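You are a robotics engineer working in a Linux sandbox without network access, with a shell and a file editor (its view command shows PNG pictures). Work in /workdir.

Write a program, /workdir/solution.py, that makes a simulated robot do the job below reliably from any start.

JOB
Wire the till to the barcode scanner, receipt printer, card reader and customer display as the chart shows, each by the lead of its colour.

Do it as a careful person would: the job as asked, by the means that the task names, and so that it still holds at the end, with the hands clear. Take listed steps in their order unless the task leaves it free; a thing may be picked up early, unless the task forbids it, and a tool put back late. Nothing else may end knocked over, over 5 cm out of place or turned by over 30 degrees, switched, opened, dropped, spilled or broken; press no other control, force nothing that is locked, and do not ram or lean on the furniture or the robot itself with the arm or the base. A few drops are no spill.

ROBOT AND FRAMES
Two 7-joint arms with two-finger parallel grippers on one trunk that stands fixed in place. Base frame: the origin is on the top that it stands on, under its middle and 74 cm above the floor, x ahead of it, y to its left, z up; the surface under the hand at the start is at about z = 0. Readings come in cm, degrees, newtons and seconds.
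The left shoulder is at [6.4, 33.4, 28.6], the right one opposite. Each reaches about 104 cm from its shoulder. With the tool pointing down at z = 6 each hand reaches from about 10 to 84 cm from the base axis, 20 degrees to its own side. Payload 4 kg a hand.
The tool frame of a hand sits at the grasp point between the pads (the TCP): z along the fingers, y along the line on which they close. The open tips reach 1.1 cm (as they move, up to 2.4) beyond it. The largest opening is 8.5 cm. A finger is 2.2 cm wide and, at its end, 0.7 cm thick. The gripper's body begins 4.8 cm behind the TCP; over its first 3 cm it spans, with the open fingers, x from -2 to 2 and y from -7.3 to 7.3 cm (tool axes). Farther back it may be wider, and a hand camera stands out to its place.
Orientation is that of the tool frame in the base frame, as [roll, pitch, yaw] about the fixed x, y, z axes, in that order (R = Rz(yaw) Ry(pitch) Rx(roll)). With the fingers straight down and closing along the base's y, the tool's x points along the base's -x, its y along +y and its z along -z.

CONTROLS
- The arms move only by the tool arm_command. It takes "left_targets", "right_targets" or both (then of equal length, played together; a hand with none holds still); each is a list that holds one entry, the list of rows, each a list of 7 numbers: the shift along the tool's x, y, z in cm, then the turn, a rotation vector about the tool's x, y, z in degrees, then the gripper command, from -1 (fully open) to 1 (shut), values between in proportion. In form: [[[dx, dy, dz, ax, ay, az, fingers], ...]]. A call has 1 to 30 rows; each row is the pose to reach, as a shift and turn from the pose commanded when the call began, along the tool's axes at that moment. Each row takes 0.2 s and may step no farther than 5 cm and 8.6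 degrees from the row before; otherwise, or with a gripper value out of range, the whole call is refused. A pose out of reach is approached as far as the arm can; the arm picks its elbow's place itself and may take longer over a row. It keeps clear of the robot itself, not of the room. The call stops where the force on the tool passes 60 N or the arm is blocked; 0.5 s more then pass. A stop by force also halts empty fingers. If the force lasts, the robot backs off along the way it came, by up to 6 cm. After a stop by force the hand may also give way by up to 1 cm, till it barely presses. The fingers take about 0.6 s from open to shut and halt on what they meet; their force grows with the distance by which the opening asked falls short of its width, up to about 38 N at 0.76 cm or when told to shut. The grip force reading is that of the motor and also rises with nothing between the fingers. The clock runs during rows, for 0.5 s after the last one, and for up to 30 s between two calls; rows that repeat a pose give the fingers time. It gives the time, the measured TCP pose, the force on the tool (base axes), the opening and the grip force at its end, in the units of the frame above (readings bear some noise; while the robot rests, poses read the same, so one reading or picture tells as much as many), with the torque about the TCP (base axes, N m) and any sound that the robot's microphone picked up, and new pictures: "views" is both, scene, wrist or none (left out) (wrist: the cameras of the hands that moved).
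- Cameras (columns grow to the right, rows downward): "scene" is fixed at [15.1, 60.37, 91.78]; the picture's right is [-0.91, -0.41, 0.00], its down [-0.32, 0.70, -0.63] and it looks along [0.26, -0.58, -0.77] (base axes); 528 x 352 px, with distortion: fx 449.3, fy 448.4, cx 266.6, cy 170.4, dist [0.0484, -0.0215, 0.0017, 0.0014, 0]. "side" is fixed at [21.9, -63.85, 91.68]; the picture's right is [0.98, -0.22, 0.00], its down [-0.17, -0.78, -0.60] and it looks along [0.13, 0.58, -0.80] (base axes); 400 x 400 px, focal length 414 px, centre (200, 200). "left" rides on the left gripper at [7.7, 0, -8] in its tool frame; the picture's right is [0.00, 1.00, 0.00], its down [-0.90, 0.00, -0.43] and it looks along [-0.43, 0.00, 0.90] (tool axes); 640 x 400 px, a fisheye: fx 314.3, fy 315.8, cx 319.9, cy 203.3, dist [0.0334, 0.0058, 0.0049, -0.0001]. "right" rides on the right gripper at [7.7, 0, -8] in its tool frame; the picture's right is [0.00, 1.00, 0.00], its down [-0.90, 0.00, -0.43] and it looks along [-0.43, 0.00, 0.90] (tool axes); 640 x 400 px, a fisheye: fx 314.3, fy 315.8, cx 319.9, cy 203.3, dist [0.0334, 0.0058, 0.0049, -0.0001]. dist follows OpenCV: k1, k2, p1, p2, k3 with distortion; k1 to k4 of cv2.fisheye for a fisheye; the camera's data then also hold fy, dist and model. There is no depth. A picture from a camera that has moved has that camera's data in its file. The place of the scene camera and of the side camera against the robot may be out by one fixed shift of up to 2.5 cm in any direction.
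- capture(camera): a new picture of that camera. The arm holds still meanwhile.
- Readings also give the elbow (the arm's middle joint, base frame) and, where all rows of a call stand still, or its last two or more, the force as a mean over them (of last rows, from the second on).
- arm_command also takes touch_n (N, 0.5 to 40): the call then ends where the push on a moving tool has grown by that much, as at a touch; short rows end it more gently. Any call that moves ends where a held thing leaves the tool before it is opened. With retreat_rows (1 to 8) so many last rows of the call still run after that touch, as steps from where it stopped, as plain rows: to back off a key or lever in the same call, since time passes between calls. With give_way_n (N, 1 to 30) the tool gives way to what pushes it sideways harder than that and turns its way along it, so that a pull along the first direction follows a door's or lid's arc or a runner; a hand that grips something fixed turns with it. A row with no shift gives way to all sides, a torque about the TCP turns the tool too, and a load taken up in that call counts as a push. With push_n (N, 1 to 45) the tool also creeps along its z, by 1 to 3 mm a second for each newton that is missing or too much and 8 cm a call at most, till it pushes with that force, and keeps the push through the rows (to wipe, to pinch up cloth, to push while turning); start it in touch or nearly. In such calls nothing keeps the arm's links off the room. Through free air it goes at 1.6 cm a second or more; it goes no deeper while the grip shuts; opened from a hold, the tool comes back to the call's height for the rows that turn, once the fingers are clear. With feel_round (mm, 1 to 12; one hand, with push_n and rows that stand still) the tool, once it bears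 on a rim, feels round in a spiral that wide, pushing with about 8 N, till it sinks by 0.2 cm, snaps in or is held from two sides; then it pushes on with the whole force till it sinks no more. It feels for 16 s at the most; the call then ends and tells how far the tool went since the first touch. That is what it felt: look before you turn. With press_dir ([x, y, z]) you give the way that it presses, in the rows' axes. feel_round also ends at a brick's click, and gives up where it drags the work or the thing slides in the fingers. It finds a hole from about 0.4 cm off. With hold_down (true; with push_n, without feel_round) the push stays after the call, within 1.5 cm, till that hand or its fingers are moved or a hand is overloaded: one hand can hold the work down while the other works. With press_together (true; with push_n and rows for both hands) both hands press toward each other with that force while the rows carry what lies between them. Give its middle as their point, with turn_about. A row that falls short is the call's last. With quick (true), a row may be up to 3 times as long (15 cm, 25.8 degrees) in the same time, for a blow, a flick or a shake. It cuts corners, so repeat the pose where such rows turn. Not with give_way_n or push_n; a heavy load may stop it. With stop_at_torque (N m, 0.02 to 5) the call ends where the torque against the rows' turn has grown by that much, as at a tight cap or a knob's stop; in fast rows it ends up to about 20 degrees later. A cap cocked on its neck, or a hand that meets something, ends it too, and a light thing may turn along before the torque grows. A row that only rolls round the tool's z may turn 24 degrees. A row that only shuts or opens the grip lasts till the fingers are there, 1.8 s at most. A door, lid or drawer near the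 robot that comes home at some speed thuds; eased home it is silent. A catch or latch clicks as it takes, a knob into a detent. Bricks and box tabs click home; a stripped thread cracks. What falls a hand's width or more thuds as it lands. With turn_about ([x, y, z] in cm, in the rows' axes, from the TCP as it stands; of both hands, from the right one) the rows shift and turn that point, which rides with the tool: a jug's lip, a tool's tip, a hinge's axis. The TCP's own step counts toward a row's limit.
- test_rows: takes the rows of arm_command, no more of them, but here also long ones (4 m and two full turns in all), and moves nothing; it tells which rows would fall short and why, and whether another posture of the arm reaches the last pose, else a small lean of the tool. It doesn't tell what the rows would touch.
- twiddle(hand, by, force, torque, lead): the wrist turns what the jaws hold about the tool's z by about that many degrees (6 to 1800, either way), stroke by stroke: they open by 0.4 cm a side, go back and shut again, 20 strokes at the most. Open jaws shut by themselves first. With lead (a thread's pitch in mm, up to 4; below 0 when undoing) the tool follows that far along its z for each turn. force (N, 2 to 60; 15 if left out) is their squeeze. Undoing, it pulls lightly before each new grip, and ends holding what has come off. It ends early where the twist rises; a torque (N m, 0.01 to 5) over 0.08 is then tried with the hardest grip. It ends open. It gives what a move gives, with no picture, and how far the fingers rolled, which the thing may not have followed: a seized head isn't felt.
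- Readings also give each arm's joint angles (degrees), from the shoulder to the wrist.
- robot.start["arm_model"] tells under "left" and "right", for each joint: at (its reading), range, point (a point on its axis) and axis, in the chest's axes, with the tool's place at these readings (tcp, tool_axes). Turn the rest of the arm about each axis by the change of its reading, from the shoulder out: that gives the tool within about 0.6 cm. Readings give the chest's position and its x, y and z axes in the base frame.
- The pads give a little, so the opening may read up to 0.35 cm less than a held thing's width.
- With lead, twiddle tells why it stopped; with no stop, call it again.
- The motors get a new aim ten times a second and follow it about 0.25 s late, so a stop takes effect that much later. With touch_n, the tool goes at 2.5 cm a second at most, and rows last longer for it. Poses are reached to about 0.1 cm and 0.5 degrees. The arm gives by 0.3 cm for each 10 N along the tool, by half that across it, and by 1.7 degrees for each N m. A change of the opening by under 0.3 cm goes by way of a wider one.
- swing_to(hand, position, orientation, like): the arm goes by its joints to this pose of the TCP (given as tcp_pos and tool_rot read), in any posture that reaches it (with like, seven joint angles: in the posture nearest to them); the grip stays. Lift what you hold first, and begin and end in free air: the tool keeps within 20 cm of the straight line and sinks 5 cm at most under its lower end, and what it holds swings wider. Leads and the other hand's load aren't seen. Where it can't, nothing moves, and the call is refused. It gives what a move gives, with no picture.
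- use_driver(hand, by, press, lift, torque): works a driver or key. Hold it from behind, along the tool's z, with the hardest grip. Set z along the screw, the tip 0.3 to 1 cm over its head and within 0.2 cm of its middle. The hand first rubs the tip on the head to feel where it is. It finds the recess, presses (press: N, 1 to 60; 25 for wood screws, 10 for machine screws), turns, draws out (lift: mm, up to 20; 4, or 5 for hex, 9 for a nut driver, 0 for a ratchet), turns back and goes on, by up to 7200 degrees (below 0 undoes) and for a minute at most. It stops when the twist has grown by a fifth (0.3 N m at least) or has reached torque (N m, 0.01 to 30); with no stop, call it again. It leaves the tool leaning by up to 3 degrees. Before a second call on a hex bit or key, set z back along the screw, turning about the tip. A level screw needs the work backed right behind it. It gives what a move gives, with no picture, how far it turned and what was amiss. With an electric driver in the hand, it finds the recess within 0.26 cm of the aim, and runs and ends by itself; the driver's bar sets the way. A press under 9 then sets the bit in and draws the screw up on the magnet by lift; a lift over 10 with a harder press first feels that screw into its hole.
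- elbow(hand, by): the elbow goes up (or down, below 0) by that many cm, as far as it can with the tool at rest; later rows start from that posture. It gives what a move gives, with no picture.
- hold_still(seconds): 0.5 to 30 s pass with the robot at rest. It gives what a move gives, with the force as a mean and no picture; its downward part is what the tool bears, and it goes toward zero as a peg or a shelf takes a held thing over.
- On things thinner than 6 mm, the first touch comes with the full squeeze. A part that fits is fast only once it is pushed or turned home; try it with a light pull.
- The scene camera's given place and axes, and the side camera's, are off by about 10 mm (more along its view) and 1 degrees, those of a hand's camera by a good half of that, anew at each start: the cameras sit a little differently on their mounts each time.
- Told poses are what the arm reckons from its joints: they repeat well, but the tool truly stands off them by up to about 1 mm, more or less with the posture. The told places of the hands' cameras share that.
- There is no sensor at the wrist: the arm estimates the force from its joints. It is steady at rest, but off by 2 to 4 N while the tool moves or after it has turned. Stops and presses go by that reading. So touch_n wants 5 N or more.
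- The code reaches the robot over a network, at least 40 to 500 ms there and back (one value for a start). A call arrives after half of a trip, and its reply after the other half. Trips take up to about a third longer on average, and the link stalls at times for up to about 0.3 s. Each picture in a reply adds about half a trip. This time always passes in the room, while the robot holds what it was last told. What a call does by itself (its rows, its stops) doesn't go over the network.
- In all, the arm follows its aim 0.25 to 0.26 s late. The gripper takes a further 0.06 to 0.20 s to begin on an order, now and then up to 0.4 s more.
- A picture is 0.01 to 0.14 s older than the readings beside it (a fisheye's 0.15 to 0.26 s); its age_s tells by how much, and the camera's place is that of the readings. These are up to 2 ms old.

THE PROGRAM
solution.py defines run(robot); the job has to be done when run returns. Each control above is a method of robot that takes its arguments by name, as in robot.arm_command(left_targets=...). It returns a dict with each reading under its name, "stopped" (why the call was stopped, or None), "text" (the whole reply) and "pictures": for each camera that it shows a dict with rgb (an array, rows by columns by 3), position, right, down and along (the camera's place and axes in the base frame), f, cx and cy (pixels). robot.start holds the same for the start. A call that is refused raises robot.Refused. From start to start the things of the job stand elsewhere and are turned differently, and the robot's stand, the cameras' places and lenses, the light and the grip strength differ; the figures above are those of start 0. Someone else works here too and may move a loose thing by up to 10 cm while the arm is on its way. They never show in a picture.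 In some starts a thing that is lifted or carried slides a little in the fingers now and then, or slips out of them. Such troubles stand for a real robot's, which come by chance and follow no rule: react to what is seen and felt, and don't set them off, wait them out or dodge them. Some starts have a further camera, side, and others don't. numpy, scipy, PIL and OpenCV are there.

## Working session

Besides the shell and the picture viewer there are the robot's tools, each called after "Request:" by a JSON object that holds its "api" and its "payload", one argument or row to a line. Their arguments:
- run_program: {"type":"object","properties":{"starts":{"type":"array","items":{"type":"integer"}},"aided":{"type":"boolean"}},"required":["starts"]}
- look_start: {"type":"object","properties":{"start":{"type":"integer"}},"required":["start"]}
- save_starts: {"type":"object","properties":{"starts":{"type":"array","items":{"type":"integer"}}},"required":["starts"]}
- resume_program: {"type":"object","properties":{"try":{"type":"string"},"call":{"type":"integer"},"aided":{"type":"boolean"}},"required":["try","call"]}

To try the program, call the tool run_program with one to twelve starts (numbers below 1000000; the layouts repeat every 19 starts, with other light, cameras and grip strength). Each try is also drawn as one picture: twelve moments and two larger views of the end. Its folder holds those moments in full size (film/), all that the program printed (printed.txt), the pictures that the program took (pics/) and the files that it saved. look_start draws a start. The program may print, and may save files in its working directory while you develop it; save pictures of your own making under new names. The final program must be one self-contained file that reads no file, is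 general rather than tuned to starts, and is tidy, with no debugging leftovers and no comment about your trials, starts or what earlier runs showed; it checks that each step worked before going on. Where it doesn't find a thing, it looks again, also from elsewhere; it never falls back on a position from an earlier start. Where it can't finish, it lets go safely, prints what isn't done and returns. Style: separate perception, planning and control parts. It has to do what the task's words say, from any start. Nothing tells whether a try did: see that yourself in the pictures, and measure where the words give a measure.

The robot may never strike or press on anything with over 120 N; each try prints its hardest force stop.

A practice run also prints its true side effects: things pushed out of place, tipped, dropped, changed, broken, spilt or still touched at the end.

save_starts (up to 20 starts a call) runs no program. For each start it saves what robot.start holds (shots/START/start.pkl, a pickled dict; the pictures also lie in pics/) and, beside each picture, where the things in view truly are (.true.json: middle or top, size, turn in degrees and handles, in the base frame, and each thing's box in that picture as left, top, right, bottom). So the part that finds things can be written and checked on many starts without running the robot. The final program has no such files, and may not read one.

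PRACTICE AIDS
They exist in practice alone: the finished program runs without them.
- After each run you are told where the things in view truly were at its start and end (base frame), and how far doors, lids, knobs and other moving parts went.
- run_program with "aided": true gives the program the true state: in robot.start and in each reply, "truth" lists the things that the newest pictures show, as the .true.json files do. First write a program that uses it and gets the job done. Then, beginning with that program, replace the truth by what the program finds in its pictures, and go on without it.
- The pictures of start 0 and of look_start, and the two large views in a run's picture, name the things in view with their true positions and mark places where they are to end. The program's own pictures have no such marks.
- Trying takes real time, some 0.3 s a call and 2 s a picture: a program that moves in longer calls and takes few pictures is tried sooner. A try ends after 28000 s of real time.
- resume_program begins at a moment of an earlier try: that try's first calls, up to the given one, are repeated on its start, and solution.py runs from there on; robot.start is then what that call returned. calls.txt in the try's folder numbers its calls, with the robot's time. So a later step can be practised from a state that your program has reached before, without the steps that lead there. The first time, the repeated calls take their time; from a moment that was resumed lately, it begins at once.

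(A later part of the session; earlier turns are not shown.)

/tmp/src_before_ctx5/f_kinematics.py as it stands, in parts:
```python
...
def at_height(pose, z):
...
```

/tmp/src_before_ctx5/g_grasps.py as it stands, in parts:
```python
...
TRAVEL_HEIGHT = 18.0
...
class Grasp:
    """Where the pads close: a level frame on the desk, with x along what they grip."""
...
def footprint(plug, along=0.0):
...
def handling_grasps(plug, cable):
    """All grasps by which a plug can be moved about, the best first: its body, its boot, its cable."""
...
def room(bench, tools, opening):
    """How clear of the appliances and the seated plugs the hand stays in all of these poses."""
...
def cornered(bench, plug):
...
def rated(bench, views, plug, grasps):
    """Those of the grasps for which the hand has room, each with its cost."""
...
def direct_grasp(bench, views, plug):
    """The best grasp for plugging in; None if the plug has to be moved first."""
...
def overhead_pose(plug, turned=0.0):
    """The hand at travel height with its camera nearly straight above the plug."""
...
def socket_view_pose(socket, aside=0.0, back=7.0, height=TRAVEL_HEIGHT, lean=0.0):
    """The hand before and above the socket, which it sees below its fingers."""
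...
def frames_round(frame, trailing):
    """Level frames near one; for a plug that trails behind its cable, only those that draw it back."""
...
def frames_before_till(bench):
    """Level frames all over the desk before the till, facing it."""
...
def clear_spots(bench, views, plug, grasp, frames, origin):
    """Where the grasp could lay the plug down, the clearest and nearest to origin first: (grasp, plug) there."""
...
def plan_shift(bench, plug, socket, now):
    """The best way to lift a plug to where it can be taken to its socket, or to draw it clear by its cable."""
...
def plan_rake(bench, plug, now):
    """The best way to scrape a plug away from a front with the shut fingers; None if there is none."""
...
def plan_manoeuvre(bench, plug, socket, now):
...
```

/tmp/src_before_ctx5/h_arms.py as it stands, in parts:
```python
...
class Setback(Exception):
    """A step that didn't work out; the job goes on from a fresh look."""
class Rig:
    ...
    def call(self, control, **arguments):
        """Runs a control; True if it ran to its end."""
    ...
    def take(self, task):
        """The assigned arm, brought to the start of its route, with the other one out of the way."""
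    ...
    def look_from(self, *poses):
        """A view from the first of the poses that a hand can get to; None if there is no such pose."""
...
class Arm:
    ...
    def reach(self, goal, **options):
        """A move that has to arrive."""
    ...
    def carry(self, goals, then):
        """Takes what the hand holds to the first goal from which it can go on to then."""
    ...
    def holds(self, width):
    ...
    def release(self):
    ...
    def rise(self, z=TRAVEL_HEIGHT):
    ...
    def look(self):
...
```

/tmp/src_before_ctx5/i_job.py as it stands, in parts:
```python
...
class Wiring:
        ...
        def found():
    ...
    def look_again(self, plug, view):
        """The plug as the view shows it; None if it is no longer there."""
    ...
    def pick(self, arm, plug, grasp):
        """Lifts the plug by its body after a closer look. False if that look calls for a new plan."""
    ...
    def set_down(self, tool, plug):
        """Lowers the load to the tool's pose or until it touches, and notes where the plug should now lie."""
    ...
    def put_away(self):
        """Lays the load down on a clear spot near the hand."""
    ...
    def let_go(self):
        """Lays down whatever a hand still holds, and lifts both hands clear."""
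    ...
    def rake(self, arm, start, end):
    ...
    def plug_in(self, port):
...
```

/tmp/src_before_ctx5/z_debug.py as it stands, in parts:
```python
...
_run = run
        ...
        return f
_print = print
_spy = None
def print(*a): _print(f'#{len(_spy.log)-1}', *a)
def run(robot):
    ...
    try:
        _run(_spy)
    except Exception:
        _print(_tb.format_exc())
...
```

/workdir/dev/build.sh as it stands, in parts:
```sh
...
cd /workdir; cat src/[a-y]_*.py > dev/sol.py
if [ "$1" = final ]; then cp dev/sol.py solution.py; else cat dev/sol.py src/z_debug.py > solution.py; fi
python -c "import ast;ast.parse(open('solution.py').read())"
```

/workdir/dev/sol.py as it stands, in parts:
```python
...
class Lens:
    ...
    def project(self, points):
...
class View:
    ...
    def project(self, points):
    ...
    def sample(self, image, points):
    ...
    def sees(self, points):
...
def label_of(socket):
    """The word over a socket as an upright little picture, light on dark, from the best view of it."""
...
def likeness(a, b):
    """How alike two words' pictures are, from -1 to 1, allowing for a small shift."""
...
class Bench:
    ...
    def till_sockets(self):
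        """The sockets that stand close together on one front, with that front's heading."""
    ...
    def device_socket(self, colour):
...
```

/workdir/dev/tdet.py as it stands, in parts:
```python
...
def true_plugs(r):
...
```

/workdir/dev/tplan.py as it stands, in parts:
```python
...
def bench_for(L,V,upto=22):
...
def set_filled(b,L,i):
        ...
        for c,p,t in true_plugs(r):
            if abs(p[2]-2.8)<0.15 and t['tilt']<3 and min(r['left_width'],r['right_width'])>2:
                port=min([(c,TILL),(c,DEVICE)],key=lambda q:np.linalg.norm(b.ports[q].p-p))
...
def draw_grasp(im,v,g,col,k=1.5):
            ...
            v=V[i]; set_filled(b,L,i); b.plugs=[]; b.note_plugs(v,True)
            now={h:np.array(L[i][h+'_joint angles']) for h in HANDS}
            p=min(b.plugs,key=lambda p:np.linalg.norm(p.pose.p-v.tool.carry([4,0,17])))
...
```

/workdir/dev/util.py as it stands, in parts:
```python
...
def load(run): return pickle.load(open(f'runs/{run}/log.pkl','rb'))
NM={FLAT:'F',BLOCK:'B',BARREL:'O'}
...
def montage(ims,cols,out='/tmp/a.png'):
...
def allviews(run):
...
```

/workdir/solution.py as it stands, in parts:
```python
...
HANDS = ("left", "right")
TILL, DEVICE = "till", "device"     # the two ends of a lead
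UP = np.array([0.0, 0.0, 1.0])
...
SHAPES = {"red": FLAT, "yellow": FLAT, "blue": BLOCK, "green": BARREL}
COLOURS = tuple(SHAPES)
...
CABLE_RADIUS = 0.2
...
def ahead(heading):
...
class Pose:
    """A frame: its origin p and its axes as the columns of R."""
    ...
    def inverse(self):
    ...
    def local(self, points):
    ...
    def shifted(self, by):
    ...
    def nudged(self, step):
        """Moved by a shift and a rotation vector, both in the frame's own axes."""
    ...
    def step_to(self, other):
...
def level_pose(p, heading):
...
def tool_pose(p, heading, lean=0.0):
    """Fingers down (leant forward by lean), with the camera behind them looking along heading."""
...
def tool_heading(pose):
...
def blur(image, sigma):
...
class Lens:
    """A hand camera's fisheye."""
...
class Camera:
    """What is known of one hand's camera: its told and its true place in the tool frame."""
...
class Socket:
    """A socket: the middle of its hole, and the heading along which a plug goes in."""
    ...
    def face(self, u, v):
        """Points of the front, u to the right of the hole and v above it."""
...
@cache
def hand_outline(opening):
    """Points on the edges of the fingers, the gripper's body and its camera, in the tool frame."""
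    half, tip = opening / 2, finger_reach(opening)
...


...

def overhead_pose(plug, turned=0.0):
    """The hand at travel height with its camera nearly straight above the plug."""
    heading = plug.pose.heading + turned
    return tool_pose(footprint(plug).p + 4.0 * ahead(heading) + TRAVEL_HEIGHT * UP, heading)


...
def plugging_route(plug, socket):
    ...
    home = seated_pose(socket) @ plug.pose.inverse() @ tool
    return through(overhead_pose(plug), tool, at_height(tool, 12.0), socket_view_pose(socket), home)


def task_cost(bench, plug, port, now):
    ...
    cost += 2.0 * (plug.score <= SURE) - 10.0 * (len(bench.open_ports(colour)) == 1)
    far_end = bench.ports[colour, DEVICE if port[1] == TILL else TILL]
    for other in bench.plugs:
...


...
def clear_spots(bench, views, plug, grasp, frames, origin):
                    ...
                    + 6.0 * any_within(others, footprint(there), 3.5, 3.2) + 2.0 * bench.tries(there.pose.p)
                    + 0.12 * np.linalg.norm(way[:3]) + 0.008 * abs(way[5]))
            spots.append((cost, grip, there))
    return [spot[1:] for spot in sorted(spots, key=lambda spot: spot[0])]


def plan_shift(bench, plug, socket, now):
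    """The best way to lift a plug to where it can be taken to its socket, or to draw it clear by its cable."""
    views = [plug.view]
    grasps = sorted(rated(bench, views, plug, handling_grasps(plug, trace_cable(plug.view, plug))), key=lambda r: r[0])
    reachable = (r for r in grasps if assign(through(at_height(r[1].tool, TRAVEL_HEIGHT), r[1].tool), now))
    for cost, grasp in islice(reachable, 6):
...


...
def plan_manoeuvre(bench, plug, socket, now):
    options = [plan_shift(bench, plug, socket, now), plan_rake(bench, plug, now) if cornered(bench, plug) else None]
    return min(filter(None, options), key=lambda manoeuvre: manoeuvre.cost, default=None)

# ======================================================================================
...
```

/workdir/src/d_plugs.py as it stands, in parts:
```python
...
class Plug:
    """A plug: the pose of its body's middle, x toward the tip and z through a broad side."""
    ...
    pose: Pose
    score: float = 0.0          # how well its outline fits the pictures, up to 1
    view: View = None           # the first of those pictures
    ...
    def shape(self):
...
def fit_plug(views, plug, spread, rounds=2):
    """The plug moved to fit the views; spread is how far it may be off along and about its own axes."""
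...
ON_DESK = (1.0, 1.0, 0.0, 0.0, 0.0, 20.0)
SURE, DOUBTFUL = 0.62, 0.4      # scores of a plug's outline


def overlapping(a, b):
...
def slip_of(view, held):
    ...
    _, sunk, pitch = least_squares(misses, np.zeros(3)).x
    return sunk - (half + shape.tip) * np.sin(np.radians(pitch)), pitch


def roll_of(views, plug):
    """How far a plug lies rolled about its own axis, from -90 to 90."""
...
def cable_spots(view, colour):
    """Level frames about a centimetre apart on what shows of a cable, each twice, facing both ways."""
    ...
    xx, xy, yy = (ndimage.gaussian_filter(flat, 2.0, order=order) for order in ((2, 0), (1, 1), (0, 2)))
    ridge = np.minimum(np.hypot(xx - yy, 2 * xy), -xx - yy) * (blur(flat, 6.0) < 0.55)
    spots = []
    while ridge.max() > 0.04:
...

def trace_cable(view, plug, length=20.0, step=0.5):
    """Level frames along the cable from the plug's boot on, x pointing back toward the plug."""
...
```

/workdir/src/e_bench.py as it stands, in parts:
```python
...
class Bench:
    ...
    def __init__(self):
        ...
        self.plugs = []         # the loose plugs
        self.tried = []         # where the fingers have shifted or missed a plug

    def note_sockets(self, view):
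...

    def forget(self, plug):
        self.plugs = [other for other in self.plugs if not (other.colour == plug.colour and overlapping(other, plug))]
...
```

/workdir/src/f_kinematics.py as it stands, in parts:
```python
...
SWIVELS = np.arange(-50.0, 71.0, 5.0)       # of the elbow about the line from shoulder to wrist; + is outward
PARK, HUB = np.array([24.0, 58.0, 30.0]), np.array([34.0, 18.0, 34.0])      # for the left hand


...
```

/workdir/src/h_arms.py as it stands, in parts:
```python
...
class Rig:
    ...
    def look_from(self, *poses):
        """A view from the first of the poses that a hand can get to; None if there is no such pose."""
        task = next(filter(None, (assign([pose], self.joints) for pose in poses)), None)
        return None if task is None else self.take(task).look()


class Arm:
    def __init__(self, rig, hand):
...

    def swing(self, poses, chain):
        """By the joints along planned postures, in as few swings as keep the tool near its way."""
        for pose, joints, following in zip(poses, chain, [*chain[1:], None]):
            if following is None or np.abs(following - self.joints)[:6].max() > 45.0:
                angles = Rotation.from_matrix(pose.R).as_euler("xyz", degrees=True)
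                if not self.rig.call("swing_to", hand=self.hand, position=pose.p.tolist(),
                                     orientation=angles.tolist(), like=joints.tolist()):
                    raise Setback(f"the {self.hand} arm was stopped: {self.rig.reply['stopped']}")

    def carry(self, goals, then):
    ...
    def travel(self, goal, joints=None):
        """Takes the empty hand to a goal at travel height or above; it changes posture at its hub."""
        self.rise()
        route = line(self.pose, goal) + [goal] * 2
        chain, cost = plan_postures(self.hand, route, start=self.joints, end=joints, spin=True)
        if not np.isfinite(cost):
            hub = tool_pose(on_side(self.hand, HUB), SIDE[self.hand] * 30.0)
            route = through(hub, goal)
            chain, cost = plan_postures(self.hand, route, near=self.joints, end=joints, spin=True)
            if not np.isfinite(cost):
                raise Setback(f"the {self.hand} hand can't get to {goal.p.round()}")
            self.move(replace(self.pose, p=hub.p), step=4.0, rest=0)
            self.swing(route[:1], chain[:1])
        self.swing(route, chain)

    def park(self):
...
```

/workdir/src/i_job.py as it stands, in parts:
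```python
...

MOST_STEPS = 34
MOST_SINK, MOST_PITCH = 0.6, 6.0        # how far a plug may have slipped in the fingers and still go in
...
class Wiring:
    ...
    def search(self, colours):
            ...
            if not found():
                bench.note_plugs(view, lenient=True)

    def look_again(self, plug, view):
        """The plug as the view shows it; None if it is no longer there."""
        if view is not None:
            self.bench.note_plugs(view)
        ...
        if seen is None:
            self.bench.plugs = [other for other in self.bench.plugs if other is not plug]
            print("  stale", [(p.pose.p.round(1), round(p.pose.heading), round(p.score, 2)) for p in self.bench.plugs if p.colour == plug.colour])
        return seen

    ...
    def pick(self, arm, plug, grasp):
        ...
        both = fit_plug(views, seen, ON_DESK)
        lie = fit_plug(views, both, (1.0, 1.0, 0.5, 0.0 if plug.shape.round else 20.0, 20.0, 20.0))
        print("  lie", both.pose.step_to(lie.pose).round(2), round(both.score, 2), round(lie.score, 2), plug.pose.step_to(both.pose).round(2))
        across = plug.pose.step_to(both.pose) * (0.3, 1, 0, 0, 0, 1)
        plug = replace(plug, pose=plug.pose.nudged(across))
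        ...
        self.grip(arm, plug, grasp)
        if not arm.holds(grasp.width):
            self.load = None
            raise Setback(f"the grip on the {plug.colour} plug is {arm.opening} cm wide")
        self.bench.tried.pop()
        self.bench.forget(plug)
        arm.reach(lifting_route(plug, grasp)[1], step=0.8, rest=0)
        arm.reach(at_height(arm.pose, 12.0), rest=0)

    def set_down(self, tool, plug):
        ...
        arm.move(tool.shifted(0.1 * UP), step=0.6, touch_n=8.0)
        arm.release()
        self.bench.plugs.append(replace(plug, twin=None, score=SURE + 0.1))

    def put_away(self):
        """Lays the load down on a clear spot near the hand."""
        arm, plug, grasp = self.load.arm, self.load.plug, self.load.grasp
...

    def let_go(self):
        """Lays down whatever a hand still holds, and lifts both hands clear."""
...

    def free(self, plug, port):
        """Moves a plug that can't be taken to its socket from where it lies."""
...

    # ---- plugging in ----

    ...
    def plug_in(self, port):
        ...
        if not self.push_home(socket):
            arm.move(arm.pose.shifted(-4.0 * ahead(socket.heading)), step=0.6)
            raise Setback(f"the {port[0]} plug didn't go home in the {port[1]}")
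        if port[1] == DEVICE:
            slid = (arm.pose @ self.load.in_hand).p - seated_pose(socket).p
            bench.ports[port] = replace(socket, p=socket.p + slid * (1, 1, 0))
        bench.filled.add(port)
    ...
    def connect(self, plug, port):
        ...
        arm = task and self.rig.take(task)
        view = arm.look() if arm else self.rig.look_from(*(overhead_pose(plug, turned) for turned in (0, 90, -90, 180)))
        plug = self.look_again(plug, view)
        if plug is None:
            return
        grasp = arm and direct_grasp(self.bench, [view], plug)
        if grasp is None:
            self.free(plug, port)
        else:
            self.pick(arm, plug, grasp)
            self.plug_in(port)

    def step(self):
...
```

View /tmp/a.png

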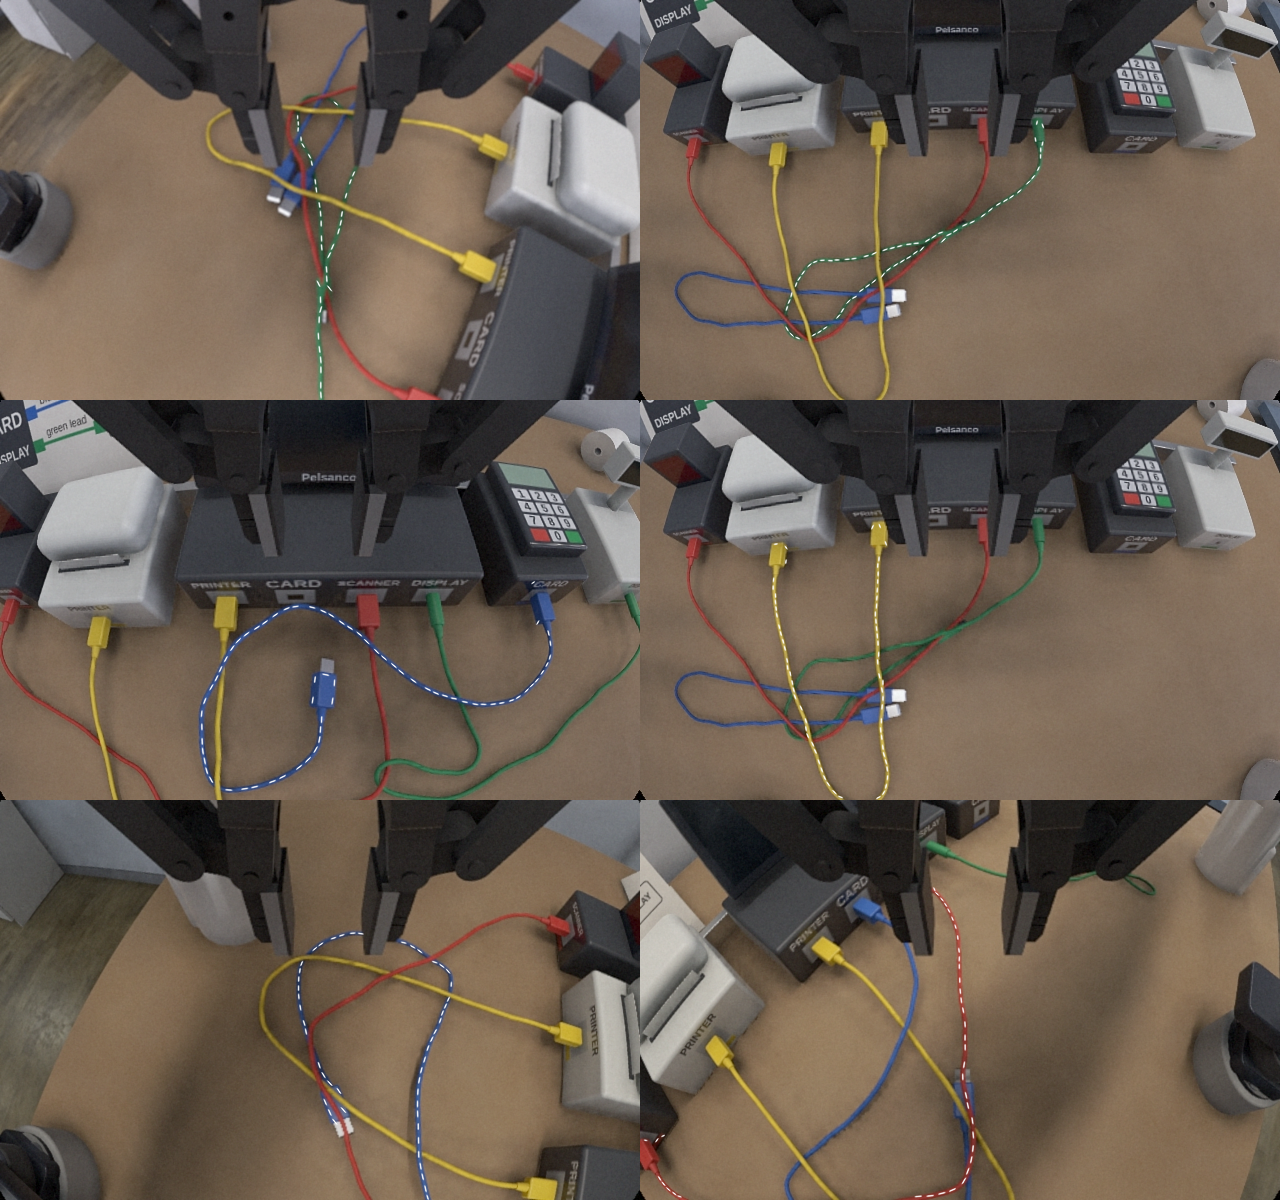

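```bash
cd /workdir && python - <<'E'
def sub(f,a,b,n=1):
    s=open(f).read(); assert s.count(a)>=1,(f,a); assert n!=1 or s.count(a)==1,(f,a,s.count(a)); open(f,'w').write(s.replace(a,b))
f='src/d_plugs.py'
sub(f,'''    ridge = np.minimum(np.hypot(xx - yy, 2 * xy), -xx - yy) * (blur(flat, 6.0) < 0.55)
''','''    thick = cv2.dilate(blur(flat, 5.0), np.ones((11, 11))) > 0.75
    ridge = np.minimum(np.hypot(xx - yy, 2 * xy), -xx - yy) * ~thick
''')
sub(f,'''def trace_cable(view, plug''','''def cable_before(view, socket):
    """The colour of a lead whose cable runs close before the socket; None if there is none."""
    front = socket.face(0.0, 0.0) - 1.2 * ahead(socket.heading)
    front = view.pose.p + (front - view.pose.p) * view.pose.p[2] / (view.pose.p[2] - front[2])
    near = [colour for colour in COLOURS for spot in cable_spots(view, colour) if np.linalg.norm(spot.p - front) < 2.2]
    return max(set(near), key=near.count) if len(near) > 4 else None


def trace_cable(view, plug''')
sub(f,'''    return sunk - (half + shape.tip) * np.sin(np.radians(pitch)), pitch
''','''    return sunk - (half + shape.tip) * np.sin(np.radians(pitch)) + OUTLINE_BIAS[0], pitch + OUTLINE_BIAS[1]
''')
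sub(f,'''SURE, DOUBTFUL = 0.62, 0.4      # scores of a plug's outline
''','''SURE, DOUBTFUL = 0.62, 0.4      # scores of a plug's outline
OUTLINE_BIAS = (0.1, 1.0)       # the sinking and pitching by which blur misleads about a held plug
''')
f='src/e_bench.py'
sub(f,'''    def forget(self, plug):''','''    def suppose_plug(self, views, colour):
        """Notes a plug that can't be made out: at the spot where its cable most plainly comes to an end."""
        spots = [(spot, view) for view in views for spot in cable_spots(view, colour) if self.before_row(spot.p)]
        points = np.array([spot.p for spot, _ in spots])
        seats = [self.ports[port].p for port in self.filled if port[0] == colour]

        def doubt(spot):
            x, y, _ = spot.local(points).T
            along = (np.abs(y) < np.abs(x)) & (np.abs(x) < 6.0)
            return (np.sum(along & (x > 0.5)) / (1.0 + np.sum(along & (x < 0.0))) + 1.0 / (1.0 + np.sum(along & (x < 0.0)))
                    + 9.0 * any(np.linalg.norm(spot.p - p) < 9.0 for p in seats) + 0.3 * self.misses(colour, spot.p))

        if spots:
            spot, view = min(spots, key=lambda s: doubt(s[0]))
            self.plugs.append(Plug(colour, spot.nudged([1.5, 0, SHAPES[colour].height / 2, 0, 0, 0]), view=view))

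    def misses(self, colour, point):
        """How often a plug of this colour was expected near this place and then not made out."""
        return sum(plug.colour == colour and np.linalg.norm(plug.pose.p - point) < 4.0 for plug in self.missed)

    def forget(self, plug):''')
sub(f,'''        self.tried = []         # where the fingers have shifted or missed a plug
''','''        self.missed = []        # the plugs that a close look didn't confirm
        self.tried = []         # where the fingers have shifted or missed a plug
''')
f='src/g_grasps.py'
sub(f,'''@cache
def hand_outline''','''def tugging_grasps(view, colour, point):
    """Grasps on those stretches of a cable that run toward a point, the nearest first."""
    ways = [(spot.local(point)[:2], spot) for spot in cable_spots(view, colour)]
    toward = sorted(((x + 2.0 * abs(y), spot) for (x, y), spot in ways if 4.5 < x < 18.0 and abs(y) < 0.7 * x),
                    key=lambda way: way[0])
    return [Grasp(spot, 2 * CABLE_RADIUS, opening) for _, spot in toward for opening in (2.4, 2.0, 1.6)]


@cache
def hand_outline''')
sub(f,'''def plan_shift(bench, plug, socket, now):
    """The best way to lift a plug to where it can be taken to its socket, or to draw it clear by its cable."""
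    views = [plug.view]
    grasps = sorted(rated(bench, views, plug, handling_grasps(plug, trace_cable(plug.view, plug))), key=lambda r: r[0])
''','''def plan_shift(bench, plug, grasps, socket, now):
    """The best way to lift a plug to where it can be taken to its socket, or to draw it clear by its cable."""
    views = [plug.view]
    grasps = sorted(rated(bench, views, plug, grasps), key=lambda r: r[0])
''')
sub(f,'''    options = [plan_shift(bench, plug, socket, now), plan_rake(bench, plug, now) if cornered(bench, plug) else None]
    return min(filter(None, options), key=lambda manoeuvre: manoeuvre.cost, default=None)
''','''    options = [plan_shift(bench, plug, handling_grasps(plug, trace_cable(plug.view, plug)), socket, now),
               plan_rake(bench, plug, now) if cornered(bench, plug) else None]
    best = min(filter(None, options), key=lambda manoeuvre: manoeuvre.cost, default=None)
    return best or plan_tug(bench, plug.view, plug.colour, plug.pose.p, now)


def plan_tug(bench, view, colour, point, now):
    """The best way to draw a lead by its cable away from a point; None if there is none."""
    there = Plug(colour, level_pose(point * (1, 1, 0), 0.0), view=view)
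    return plan_shift(bench, there, tugging_grasps(view, colour, point), None, now)


def righting_tools(grasp, plug, roll):
    """The tool's poses just over the desk in which a plug that was gripped rolled lies about level."""
    if not roll:
        return [grasp.tool]
    angle = np.clip(abs(roll) + 5.0, 42.0, 60.0) * np.sign(roll)
    tools = [plug.pose.nudged([0, 0, 0, -a, 0, 0]) @ plug.pose.inverse() @ grasp.tool
             for a in [angle] + [-angle] * (abs(roll) > 70.0)]
    return [tool.shifted((0.1 - tool.carry(hand_outline(grasp.width + 1.6))[:, 2].min()) * UP) for tool in tools]


def plan_laying(bench, view, load, roll):
    """The tool's way to a clear spot near the hand on which to lay its load, and the plug there."""
    arm = load.arm
    below = level_pose(arm.pose.p * (1, 1, 0), tool_heading(arm.pose))
    for frames in [below] + frames_round(below, False), frames_before_till(bench):
        for grip, there in clear_spots(bench, [view], load.plug, load.grasp, frames, below)[:40]:
            for tool in righting_tools(grip, there, roll):
                route = [at_height(grip.tool, TRAVEL_HEIGHT), tool.shifted(2.5 * UP), tool]
                way = through(arm.pose, *route)
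                if room(bench, way, grip.opening) > 0.5 and np.isfinite(plan_postures(arm.hand, way, start=arm.joints)[1]):
                    return route, there
    return None
''')
sub(f,'''                    + 0.12 * np.linalg.norm(way[:3]) + 0.008 * abs(way[5]))
''','''                    + 0.2 * max(7.0 - bench.clearance(there.pose.p[None], False), 0.0)
                    + 0.12 * np.linalg.norm(way[:3]) + 0.008 * abs(way[5]))
''')
sub(f,'''    far_end = bench.ports''','''    filled = [bench.ports[c, end].p for c, end in bench.filled if end == TILL]
    cost += 1.5 * (min((np.linalg.norm(p - bench.ports[colour, TILL].p) for p in filled), default=0.0) > 8.0)
    far_end = bench.ports''')
f='src/f_kinematics.py'
sub(f,'''PARK, HUB = np.array([24.0, 58.0, 30.0]), np.array([34.0, 18.0, 34.0])      # for the left hand
''','''PARK = (24.0, 58.0, 30.0)                   # for the left hand, as are the places to change posture at
HUBS = (((34.0, 18.0, 34.0), 30.0), ((44.0, 38.0, 38.0), 0.0), ((30.0, 56.0, 36.0), 60.0), ((44.0, 20.0, 42.0), -30.0))
''')
f='src/h_arms.py'
sub(f,'''    def swing(self, poses, chain):
        """By the joints along planned postures, in as few swings as keep the tool near its way."""
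        for pose, joints, following in zip(poses, chain, [*chain[1:], None]):
            if following is None or np.abs(following - self.joints)[:6].max() > 45.0:
                angles = Rotation.from_matrix(pose.R).as_euler("xyz", degrees=True)
                if not self.rig.call("swing_to", hand=self.hand, position=pose.p.tolist(),
                                     orientation=angles.tolist(), like=joints.tolist()):
                    raise Setback(f"the {self.hand} arm was stopped: {self.rig.reply['stopped']}")
''','''    def swing_to(self, pose, joints):
        """Into a posture by the joints. False if the robot finds no way there."""
        angles = Rotation.from_matrix(pose.R).as_euler("xyz", degrees=True)
        try:
            arrived = self.rig.call("swing_to", hand=self.hand, position=pose.p.tolist(),
                                    orientation=angles.tolist(), like=joints.tolist())
        except Setback:
            print("  swing refused", self.hand, self.pose.p.round(), self.joints.round(), pose.p.round(), joints.round())
            return False
        if not arrived:
            raise Setback(f"the {self.hand} arm was stopped: {self.rig.reply['stopped']}")
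        return True

    def swing(self, poses, chain):
        """Along planned postures, in as few swings as keep the tool near its way; straight where it can't swing."""
        for pose, joints, following in zip(poses, chain, [*chain[1:], None]):
            if following is None or np.abs(following - self.joints)[:6].max() > 45.0:
                if not self.swing_to(pose, joints):
                    self.reach(pose, step=3.0, rest=0)
''')
sub(f,'''        """Takes the empty hand to a goal at travel height or above; it changes posture at its hub."""
        self.rise()
        route = line(self.pose, goal) + [goal] * 2
        chain, cost = plan_postures(self.hand, route, start=self.joints, end=joints, spin=True)
        if not np.isfinite(cost):
            hub = tool_pose(on_side(self.hand, HUB), SIDE[self.hand] * 30.0)
            route = through(hub, goal)
            chain, cost = plan_postures(self.hand, route, near=self.joints, end=joints, spin=True)
            if not np.isfinite(cost):
                raise Setback(f"the {self.hand} hand can't get to {goal.p.round()}")
            self.move(replace(self.pose, p=hub.p), step=4.0, rest=0)
            self.swing(route[:1], chain[:1])
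        self.swing(route, chain)
''','''        """Takes the empty hand to a goal at travel height or above; it changes posture at a hub."""
        self.rise()
        route = line(self.pose, goal) + [goal] * 2
        chain, cost = plan_postures(self.hand, route, start=self.joints, end=joints, spin=True)
        if np.isfinite(cost):
            return self.swing(route, chain)
        for place, heading in HUBS:
            route = through(tool_pose(on_side(self.hand, place), SIDE[self.hand] * heading), goal)
            chain, cost = plan_postures(self.hand, route, near=self.joints, end=joints, spin=True)
            if np.isfinite(cost):
                self.rise(route[0].p[2] - 8.0)
                self.move(replace(self.pose, p=route[0].p), step=4.0, rest=0)
                if self.swing_to(route[0], chain[0]):
                    return self.swing(route, chain)
        raise Setback(f"the {self.hand} hand can't get to {goal.p.round()}")
''')
sub(f,'''        """A view from the first of the poses that a hand can get to; None if there is no such pose."""
        task = next(filter(None, (assign([pose], self.joints) for pose in poses)), None)
        return None if task is None else self.take(task).look()
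''','''        """A view from the first of the poses that a hand can get to; None if there is no such pose."""
        for task in filter(None, (assign([pose], self.joints) for pose in poses)):
            with suppress(Setback):
                return self.take(task).look()
        return None
''')
f='src/i_job.py'
sub(f,'''                bench.note_plugs(view, lenient=True)

''','''                bench.note_plugs(view, lenient=True)
        for colour in () if found() else sorted(colours):
            bench.suppose_plug(views, colour)

''')
sub(f,'''            self.bench.plugs = [other for other in self.bench.plugs if other is not plug]
''','''            self.bench.plugs = [other for other in self.bench.plugs if other is not plug]
            self.bench.missed.append(plug)
''')
sub(f,'''        lie = fit_plug(views, both, (1.0, 1.0, 0.5, 0.0 if plug.shape.round else 20.0, 20.0, 20.0))
        print("  lie", both.pose.step_to(lie.pose).round(2), round(both.score, 2), round(lie.score, 2), plug.pose.step_to(both.pose).round(2))
''','')
sub(f,'''        if not arm.holds(grasp.width):
            self.load = None
''','''        if not arm.holds(grasp.width):
            roll = 0.0 if plug.shape.round else roll_of(views, plug)
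            print("  roll", roll)
            if abs(roll) > 8.0:
                self.bench.forget(plug)
                self.put_away(roll)
            self.load = None
''')
sub(f,'''        arm.release()
        self.bench.plugs.append(replace(plug, twin=None, score=SURE + 0.1))
''','''        arm.release()
        arm.move(arm.pose.nudged([0.0, 0.0, -3.0, 0.0, 0.0, 0.0]), rest=0)
        if plug is not None:
            self.bench.plugs.append(replace(plug, twin=None, score=SURE + 0.1))
''')
s=open(f).read(); a=s.index('    def put_away'); b=s.index('    def let_go')
open(f,'w').write(s[:a]+'''    def put_away(self, roll=0.0):
        """Lays the load down on a clear spot near the hand, turning it back by the roll that it has."""
        arm = self.load.arm
        arm.rise()
        laying = plan_laying(self.bench, arm.look(), self.load, roll)
        if laying is None:
            raise Setback(f"there is no clear spot for the {self.load.plug.colour} plug")
        route, there = laying
        print("  put away", there.pose.p.round(1))
        for pose in route[:-1]:
            arm.reach(pose, rest=0)
        self.set_down(route[-1], there)

'''+s[b:])
s=open(f).read(); a=s.index('    def free(self'); b=s.index('    # ---- plugging in')
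open(f,'w').write(s[:a]+'''    def shift(self, move, plug, result):
        """Carries out a manoeuvre on the plug, which is then expected at the result."""
        print("  shift" if move.grasp else "  rake", round(move.cost, 2), move.route[0].p.round(1), move.route[-1].p.round(1), move.task.hand, round(plug.score, 2))
        arm = self.rig.take(move.task)
        if move.grasp is None:
            self.rake(arm, *move.route)
            self.bench.forget(plug)
            self.bench.plugs.append(result)
        else:
            self.grip(arm, plug, move.grasp)
            self.bench.forget(plug)
            if not all(arm.move(pose, step=1.0, rest=0, touch_n=12.0) for pose in move.route[1:-1]):
                self.set_down(at_height(arm.pose, move.route[-1].p[2]), None)
                raise Setback(f"the {plug.colour} lead is caught")
            self.set_down(move.route[-1], result)

    def free(self, plug, port):
        """Moves a plug that can't be taken to its socket from where it lies."""
        move = plan_manoeuvre(self.bench, plug, self.bench.ports[port], self.rig.joints)
        if move is None:
            self.bench.forget(plug)
            raise Setback(f"there is no way to get at the {plug.colour} plug")
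        self.shift(move, plug, move.result)

    def dig_out(self, plug, view):
        """Draws a lead by its cable from under what hides its plug, and looks for that plug there."""
        move = plan_tug(self.bench, view, plug.colour, plug.pose.p, self.rig.joints)
        if move is None:
            raise Setback(f"there is no way to uncover the {plug.colour} plug")
        self.shift(move, plug, None)
        view = self.rig.look_from(*overhead_poses(replace(move.result, pose=at_height(move.grasp.frame, 0.5))))
        if view is not None:
            self.bench.note_plugs(view)

    def clear_socket(self, socket):
        """Draws away any cable that hangs before a socket."""
        for _ in range(3):
            view = self.rig.look_from(socket_view_pose(socket, 0.0, 5.0, 20.0, -8.0))
            colour = view and cable_before(view, socket)
            print("  before socket", colour)
            move = colour and plan_tug(self.bench, view, colour, socket.p, self.rig.joints)
            if move is None:
                return
            self.shift(move, Plug(colour, level_pose(socket.p, 0.0)), None)

'''+s[b:])
sub(f,'''            arm.move(arm.pose.shifted(-4.0 * ahead(socket.heading)), step=0.6)
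''','''            arm.move(arm.pose.shifted(-4.0 * ahead(socket.heading)), step=0.6)
            self.let_go()
            if port[1] == TILL:
                self.clear_socket(socket)
''')
sub(f,'''self.rig.look_from(*(overhead_pose(plug, turned) for turned in (0, 90, -90, 180)))
        plug = self.look_again(plug, view)
        if plug is None:
            return
        grasp = arm and direct_grasp(self.bench, [view], plug)
        if grasp is None:
            self.free(plug, port)
        else:
            self.pick(arm, plug, grasp)
            self.plug_in(port)
''','''self.rig.look_from(*overhead_poses(plug))
        seen = self.look_again(plug, view)
        grasp = arm and seen and direct_grasp(self.bench, [view], seen)
        if grasp is not None:
            self.pick(arm, seen, grasp)
            self.plug_in(port)
        elif seen is not None:
            self.free(seen, port)
        elif view is not None and self.bench.buried(plug):
            self.dig_out(plug, view)
''')
sub('src/e_bench.py','''    def forget(self, plug):''','''    def buried(self, plug):
        """Whether a plug that a close look didn't confirm is likely to lie there under other leads."""
        return (all(other.colour != plug.colour for other in self.plugs)
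                and (plug.score == 0.0 or self.misses(plug.colour, plug.pose.p) > 1))

    def forget(self, plug):''')
sub('src/g_grasps.py','''def overhead_pose(plug, turned=0.0):
    """The hand at travel height with its camera nearly straight above the plug."""
    heading = plug.pose.heading + turned
    return tool_pose(footprint(plug).p + 4.0 * ahead(heading) + TRAVEL_HEIGHT * UP, heading)
''','''def overhead_poses(plug):
    """The hand at travel height with its camera nearly straight above the plug, first in line with it."""
    return [tool_pose(footprint(plug).p + 4.0 * ahead(heading) + TRAVEL_HEIGHT * UP, heading)
            for heading in plug.pose.heading + np.array([0.0, 90.0, -90.0, 180.0])]
''')
sub('src/g_grasps.py','through(overhead_pose(plug), tool','through(overhead_poses(plug)[0], tool')
sub(f,'MOST_STEPS = 34','MOST_STEPS = 40')
sub('src/z_debug.py','''    try:
        _run(_spy)''','''    try:
        if _STATE: Wiring.survey = _restore
        _run(_spy)''')
sub('src/z_debug.py','''_print = print
''','''_STATE = None
def _restore(job):
    S = _STATE; A = np.array
    for h, (pic, told, true, desk) in S['cams'].items():
        arm = job.rig.arms[h]
        arm.camera = Camera(Lens(pic), Pose(A(told[0]), A(told[1])), Pose(A(true[0]), A(true[1])), A(desk))
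        arm.asked_opening = max(arm.opening, 2.5)
    for port, (p, heading) in S['ports'].items():
        job.bench.ports[port] = Socket(A(p), heading, SHAPES[port[0]], 0.1, np.zeros(2))
    job.bench.filled = set(S['filled'])
    job.let_go()
_print = print
''')
E
cat > dev/resume.py <<'E'
from util import *
from tplan import bench_for
from tdet import true_plugs
# resume.py run call [extra.py]: solution.py that begins with the state of that run at that call
L,V=allviews(sys.argv[1]); n=int(sys.argv[2]); b=Bench()
for i,v in V.items():
    if i>0 and not b.ports: b.note_sockets(v); b.work_out_wiring()
filled=set()
for r in L[:n+1]:
    for c,p,t in true_plugs(r):
        if abs(p[2]-2.8)<0.15 and abs(t['tilt']-90)<3 and min(r['left_width'],r['right_width'])>2:
            port=min([(c,TILL),(c,DEVICE)],key=lambda q:np.linalg.norm(b.ports[q].p-p)); s=b.ports[port]
            if np.linalg.norm(s.p-p)<3.5:
                filled.add(port)
                if port[1]==DEVICE: b.ports[port]=replace(s,p=np.r_[p[:2]+(1.3-(s.shape.tip-1.1)/2)*ahead(s.heading)[:2],2.8])
cams={}
for v in V.values():
    c=v.camera; pic={k:v.reply['pictures'][v.hand][k] for k in('f','fy','cx','cy','dist')}
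    cams[v.hand]=({k:np.array(x).tolist() for k,x in pic.items()},(c.told.p.tolist(),c.told.R.tolist()),(c.true.p.tolist(),c.true.R.tolist()),c.desk.tolist())
S=dict(cams=cams,ports={k:(s.p.tolist(),float(s.heading)) for k,s in b.ports.items()},filled=sorted(filled)); print(S['filled'])
open('/tmp/state.py','w').write(f'\n_STATE = {S!r}\n')
E
sed -i 's/t\[.tilt.\]<3/abs(t["tilt"]-90)<3/' dev/tplan.py
dev/build.sh && python dev/resume.py 9s26 316 && cat /tmp/state.py >> solution.py && cp /tmp/state.py /tmp/state26.py; sed -n 310,320p runs/009_start26/calls.txt | cut -c1-150
cat > dev/ttug.py <<'E'
from util import *
from tplan import *
ims=[]
for run,i,c,P,search in (('9s26',318,'blue',None,[]),('9s26',171,'green',(31,11.1,.6),[175,185,189]),('9s27',502,'blue',(21,17.5,.7),[483,489,492]),('9s27',574,'blue',(22,16.2,.7),[])):
    if not ims or run!=last: L,V=allviews(run); b=bench_for(L,V); last=run
    set_filled(b,L,i); v=V[i]; b.plugs=[]; b.note_plugs(v); now={h:np.array(L[i][h+'_joint angles']) for h in HANDS}
    if P is None: s=b.ports[c,TILL]; P=s.p; print(cable_before(v,s),cable_before(V[286],s),cable_before(V[175],s))
    t=time.time(); m=plan_tug(b,v,c,np.array(P),now); print(run,i,m and (round(m.cost,2),m.task.hand,m.route[0].p.round(1),m.route[-1].p.round(1)),round(time.time()-t,1))
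    im=cv2.resize((255*(v.rgb[...,::-1]/255)**.8).astype(np.uint8),None,fx=1.5,fy=1.5,interpolation=cv2.INTER_CUBIC)
    if m: draw_grasp(im,v,m.grasp,(255,255,0)); draw_grasp(im,v,replace(m.grasp,frame=level_pose(m.route[-1].p*(1,1,0),tool_heading(m.route[-1]))),(255,0,255))
    ims.append(im[::-1,::-1][100:,130:830])
    if search: b.plugs=[]; b.suppose_plug([V[k] for k in search],c); print('supposed',b.plugs[0].pose.p.round(1),round(b.plugs[0].pose.heading))
montage(ims,2)
E
python dev/ttug.py
```

```text
[('green', 'till'), ('red', 'device'), ('red', 'till'), ('yellow', 'device'), ('yellow', 'till')]
310 732.8 s arm_command
311 733.7 s arm_command
312 735.5 s arm_command
313 737.5 s arm_command
314 739.2 s arm_command
315 740.4 s arm_command
316 741.7 s arm_command
317 742.9 s swing_to
318 743.9 s arm_command
319 750.1 s arm_command
320 751.0 s arm_commandTraceback (most recent call last):
  File "/workdir/dev/ttug.py", line 5, in <module>
    if not ims or run!=last: L,V=allviews(run); b=bench_for(L,V); last=run
                                                  ~~~~~~~~~^^^^^
  File "/workdir/dev/tplan.py", line 8, in bench_for
    assert b.work_out_wiring(); return b
           ~~~~~~~~~~~~~~~~~^^
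AssertionError
```

View /tmp/a.png

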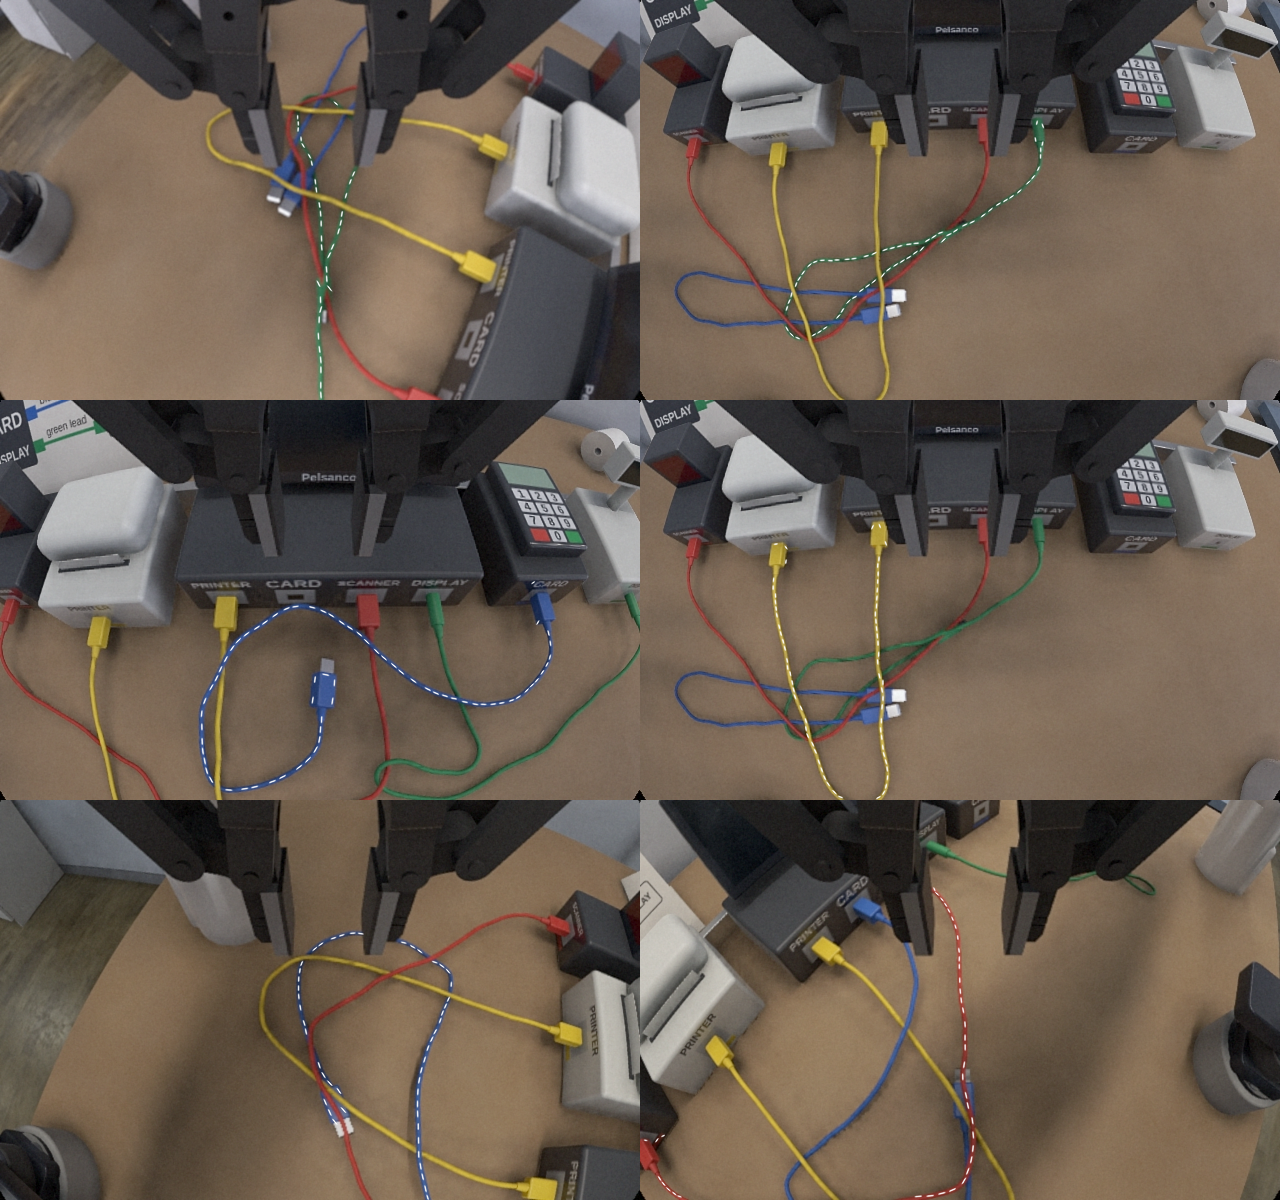

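```bash
cd /workdir && python dev/tsurvey.py 9s26 22
```

```text
3 False
6 False
9 False
12 False
14 False
19 False
21 False
[ 41.2  -25.06   2.79] -0.5 O green 0.068 2
[ 39.97 -10.27   2.8 ] 1.2 B blue 0.1 3
[42.78  1.26  2.8 ] -0.1 O None 0.102 3
[42.85 45.91  2.81] 0.3 F red 0.066 3
[42.85 18.51  2.81] 0.1 F None 0.069 5
[42.85 12.72  2.81] -0.1 B None 0.067 4
[40.96 30.91  2.8 ] 2.7 F yellow 0.065 5
[42.82  6.92  2.8 ] 0.3 F None 0.041 4
4 [True, True, True, True]
[42.8  6.9  2.8] [0.8, 0.59, 0.39, 0.35]
[42.8 12.7  2.8] [0.57, 0.41, 0.94, 0.28]
[42.9 18.5  2.8] [0.78, 0.86, 0.36, 0.45]
[42.8  1.3  2.8] [0.68, 0.55, 0.37, 0.74]
```

```bash
cd /workdir && cat > dev/tlabel.py <<'E'
from util import *
import sol
# cache the sockets of each run's survey
out={}
for run in sys.argv[1:]:
    L,V=allviews(run); b=Bench(); first=min([i for i,r in enumerate(L) if min(r['left_width'],r['right_width'])<8]+[60])
    for i,v in V.items():
        if 0<i<first:
            b.note_sockets(v)
            till,dev=b.till_sockets(),[b.device_socket(c) for c in COLOURS]
            if len(till)==4 and None not in dev: break
    else: print(run,'incomplete',len(till),[d is not None for d in dev]); continue
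    def raw(s):
        u, v = np.meshgrid(np.arange(-3.2, 3.21, 0.06), np.arange(3.0, 1.14, -0.06)); P=s.face(u,v); R=[]
        for view in s.views:
            per=view.project(s.face([0.1,0.0],[2.0,2.1]))-view.project(s.face(0.0,2.0))
            R.append((view.sample(view.light,P),view.sees(P),abs(np.linalg.det(per)),np.linalg.norm(per,axis=1)))
        return R
    out[run]=[(NM[s.shape],s.p,raw(s),label_of(s)) for s in till+dev]; print(run,i,b.work_out_wiring())
pickle.dump(out,open('/tmp/labels.pkl','wb'))
E
python dev/tlabel.py 9s19 9s20 9s21 9s22 9s23 9s24 9s26 9s27 9s28 9s29 9s30 8s2 8s5 8s12 | tr '\n' ';'; python - <<'E'
import sys; sys.path[:0]=['dev']
from util import *
D=pickle.load(open('/tmp/labels.pkl','rb')); ims=[]
for run,S in D.items():
    F=[s for s in S if s[0]=='F']
    M=np.array([[likeness(t[3],d[3]) for d in F[2:]] for t in F[:2]]); print(run,M.round(2).tolist(),round(abs(M[0,0]+M[1,1]-M[0,1]-M[1,0]),2))
    ims+=[cv2.resize(np.clip(128+500*s[3],0,255).astype(np.uint8),None,fx=3,fy=3,interpolation=cv2.INTER_CUBIC) for s in F]
montage(ims,4)
E
```

```text
9s19 5 True;9s20 7 True;9s21 11 True;9s22 5 True;9s23 6 True;9s24 5 True;9s26 6 False;9s27 5 False;9s28 5 False;9s29 4 False;9s30 5 False;8s2 22 True;8s5 6 False;8s12 4 False;9s19 [[0.88, 0.61], [0.59, 0.73]] 0.42
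9s20 [[0.81, 0.54], [0.73, 0.85]] 0.39
9s21 [[0.65, 0.87], [0.86, 0.61]] 0.46
9s22 [[0.65, 0.71], [0.85, 0.62]] 0.3
9s23 [[0.72, 0.79], [0.83, 0.53]] 0.37
9s24 [[0.84, 0.65], [0.57, 0.83]] 0.46
9s26 [[0.81, 0.64], [0.76, 0.7]] 0.1
9s27 [[0.91, 0.71], [0.8, 0.8]] 0.2
9s28 [[0.85, 0.51], [0.84, 0.62]] 0.13
9s29 [[0.88, 0.65], [0.79, 0.72]] 0.16
9s30 [[0.83, 0.74], [0.81, 0.9]] 0.18
8s2 [[0.78, 0.85], [0.91, 0.66]] 0.32
8s5 [[0.78, 0.89], [0.88, 0.7]] 0.29
8s12 [[0.81, 0.72], [0.83, 0.8]] 0.06
```

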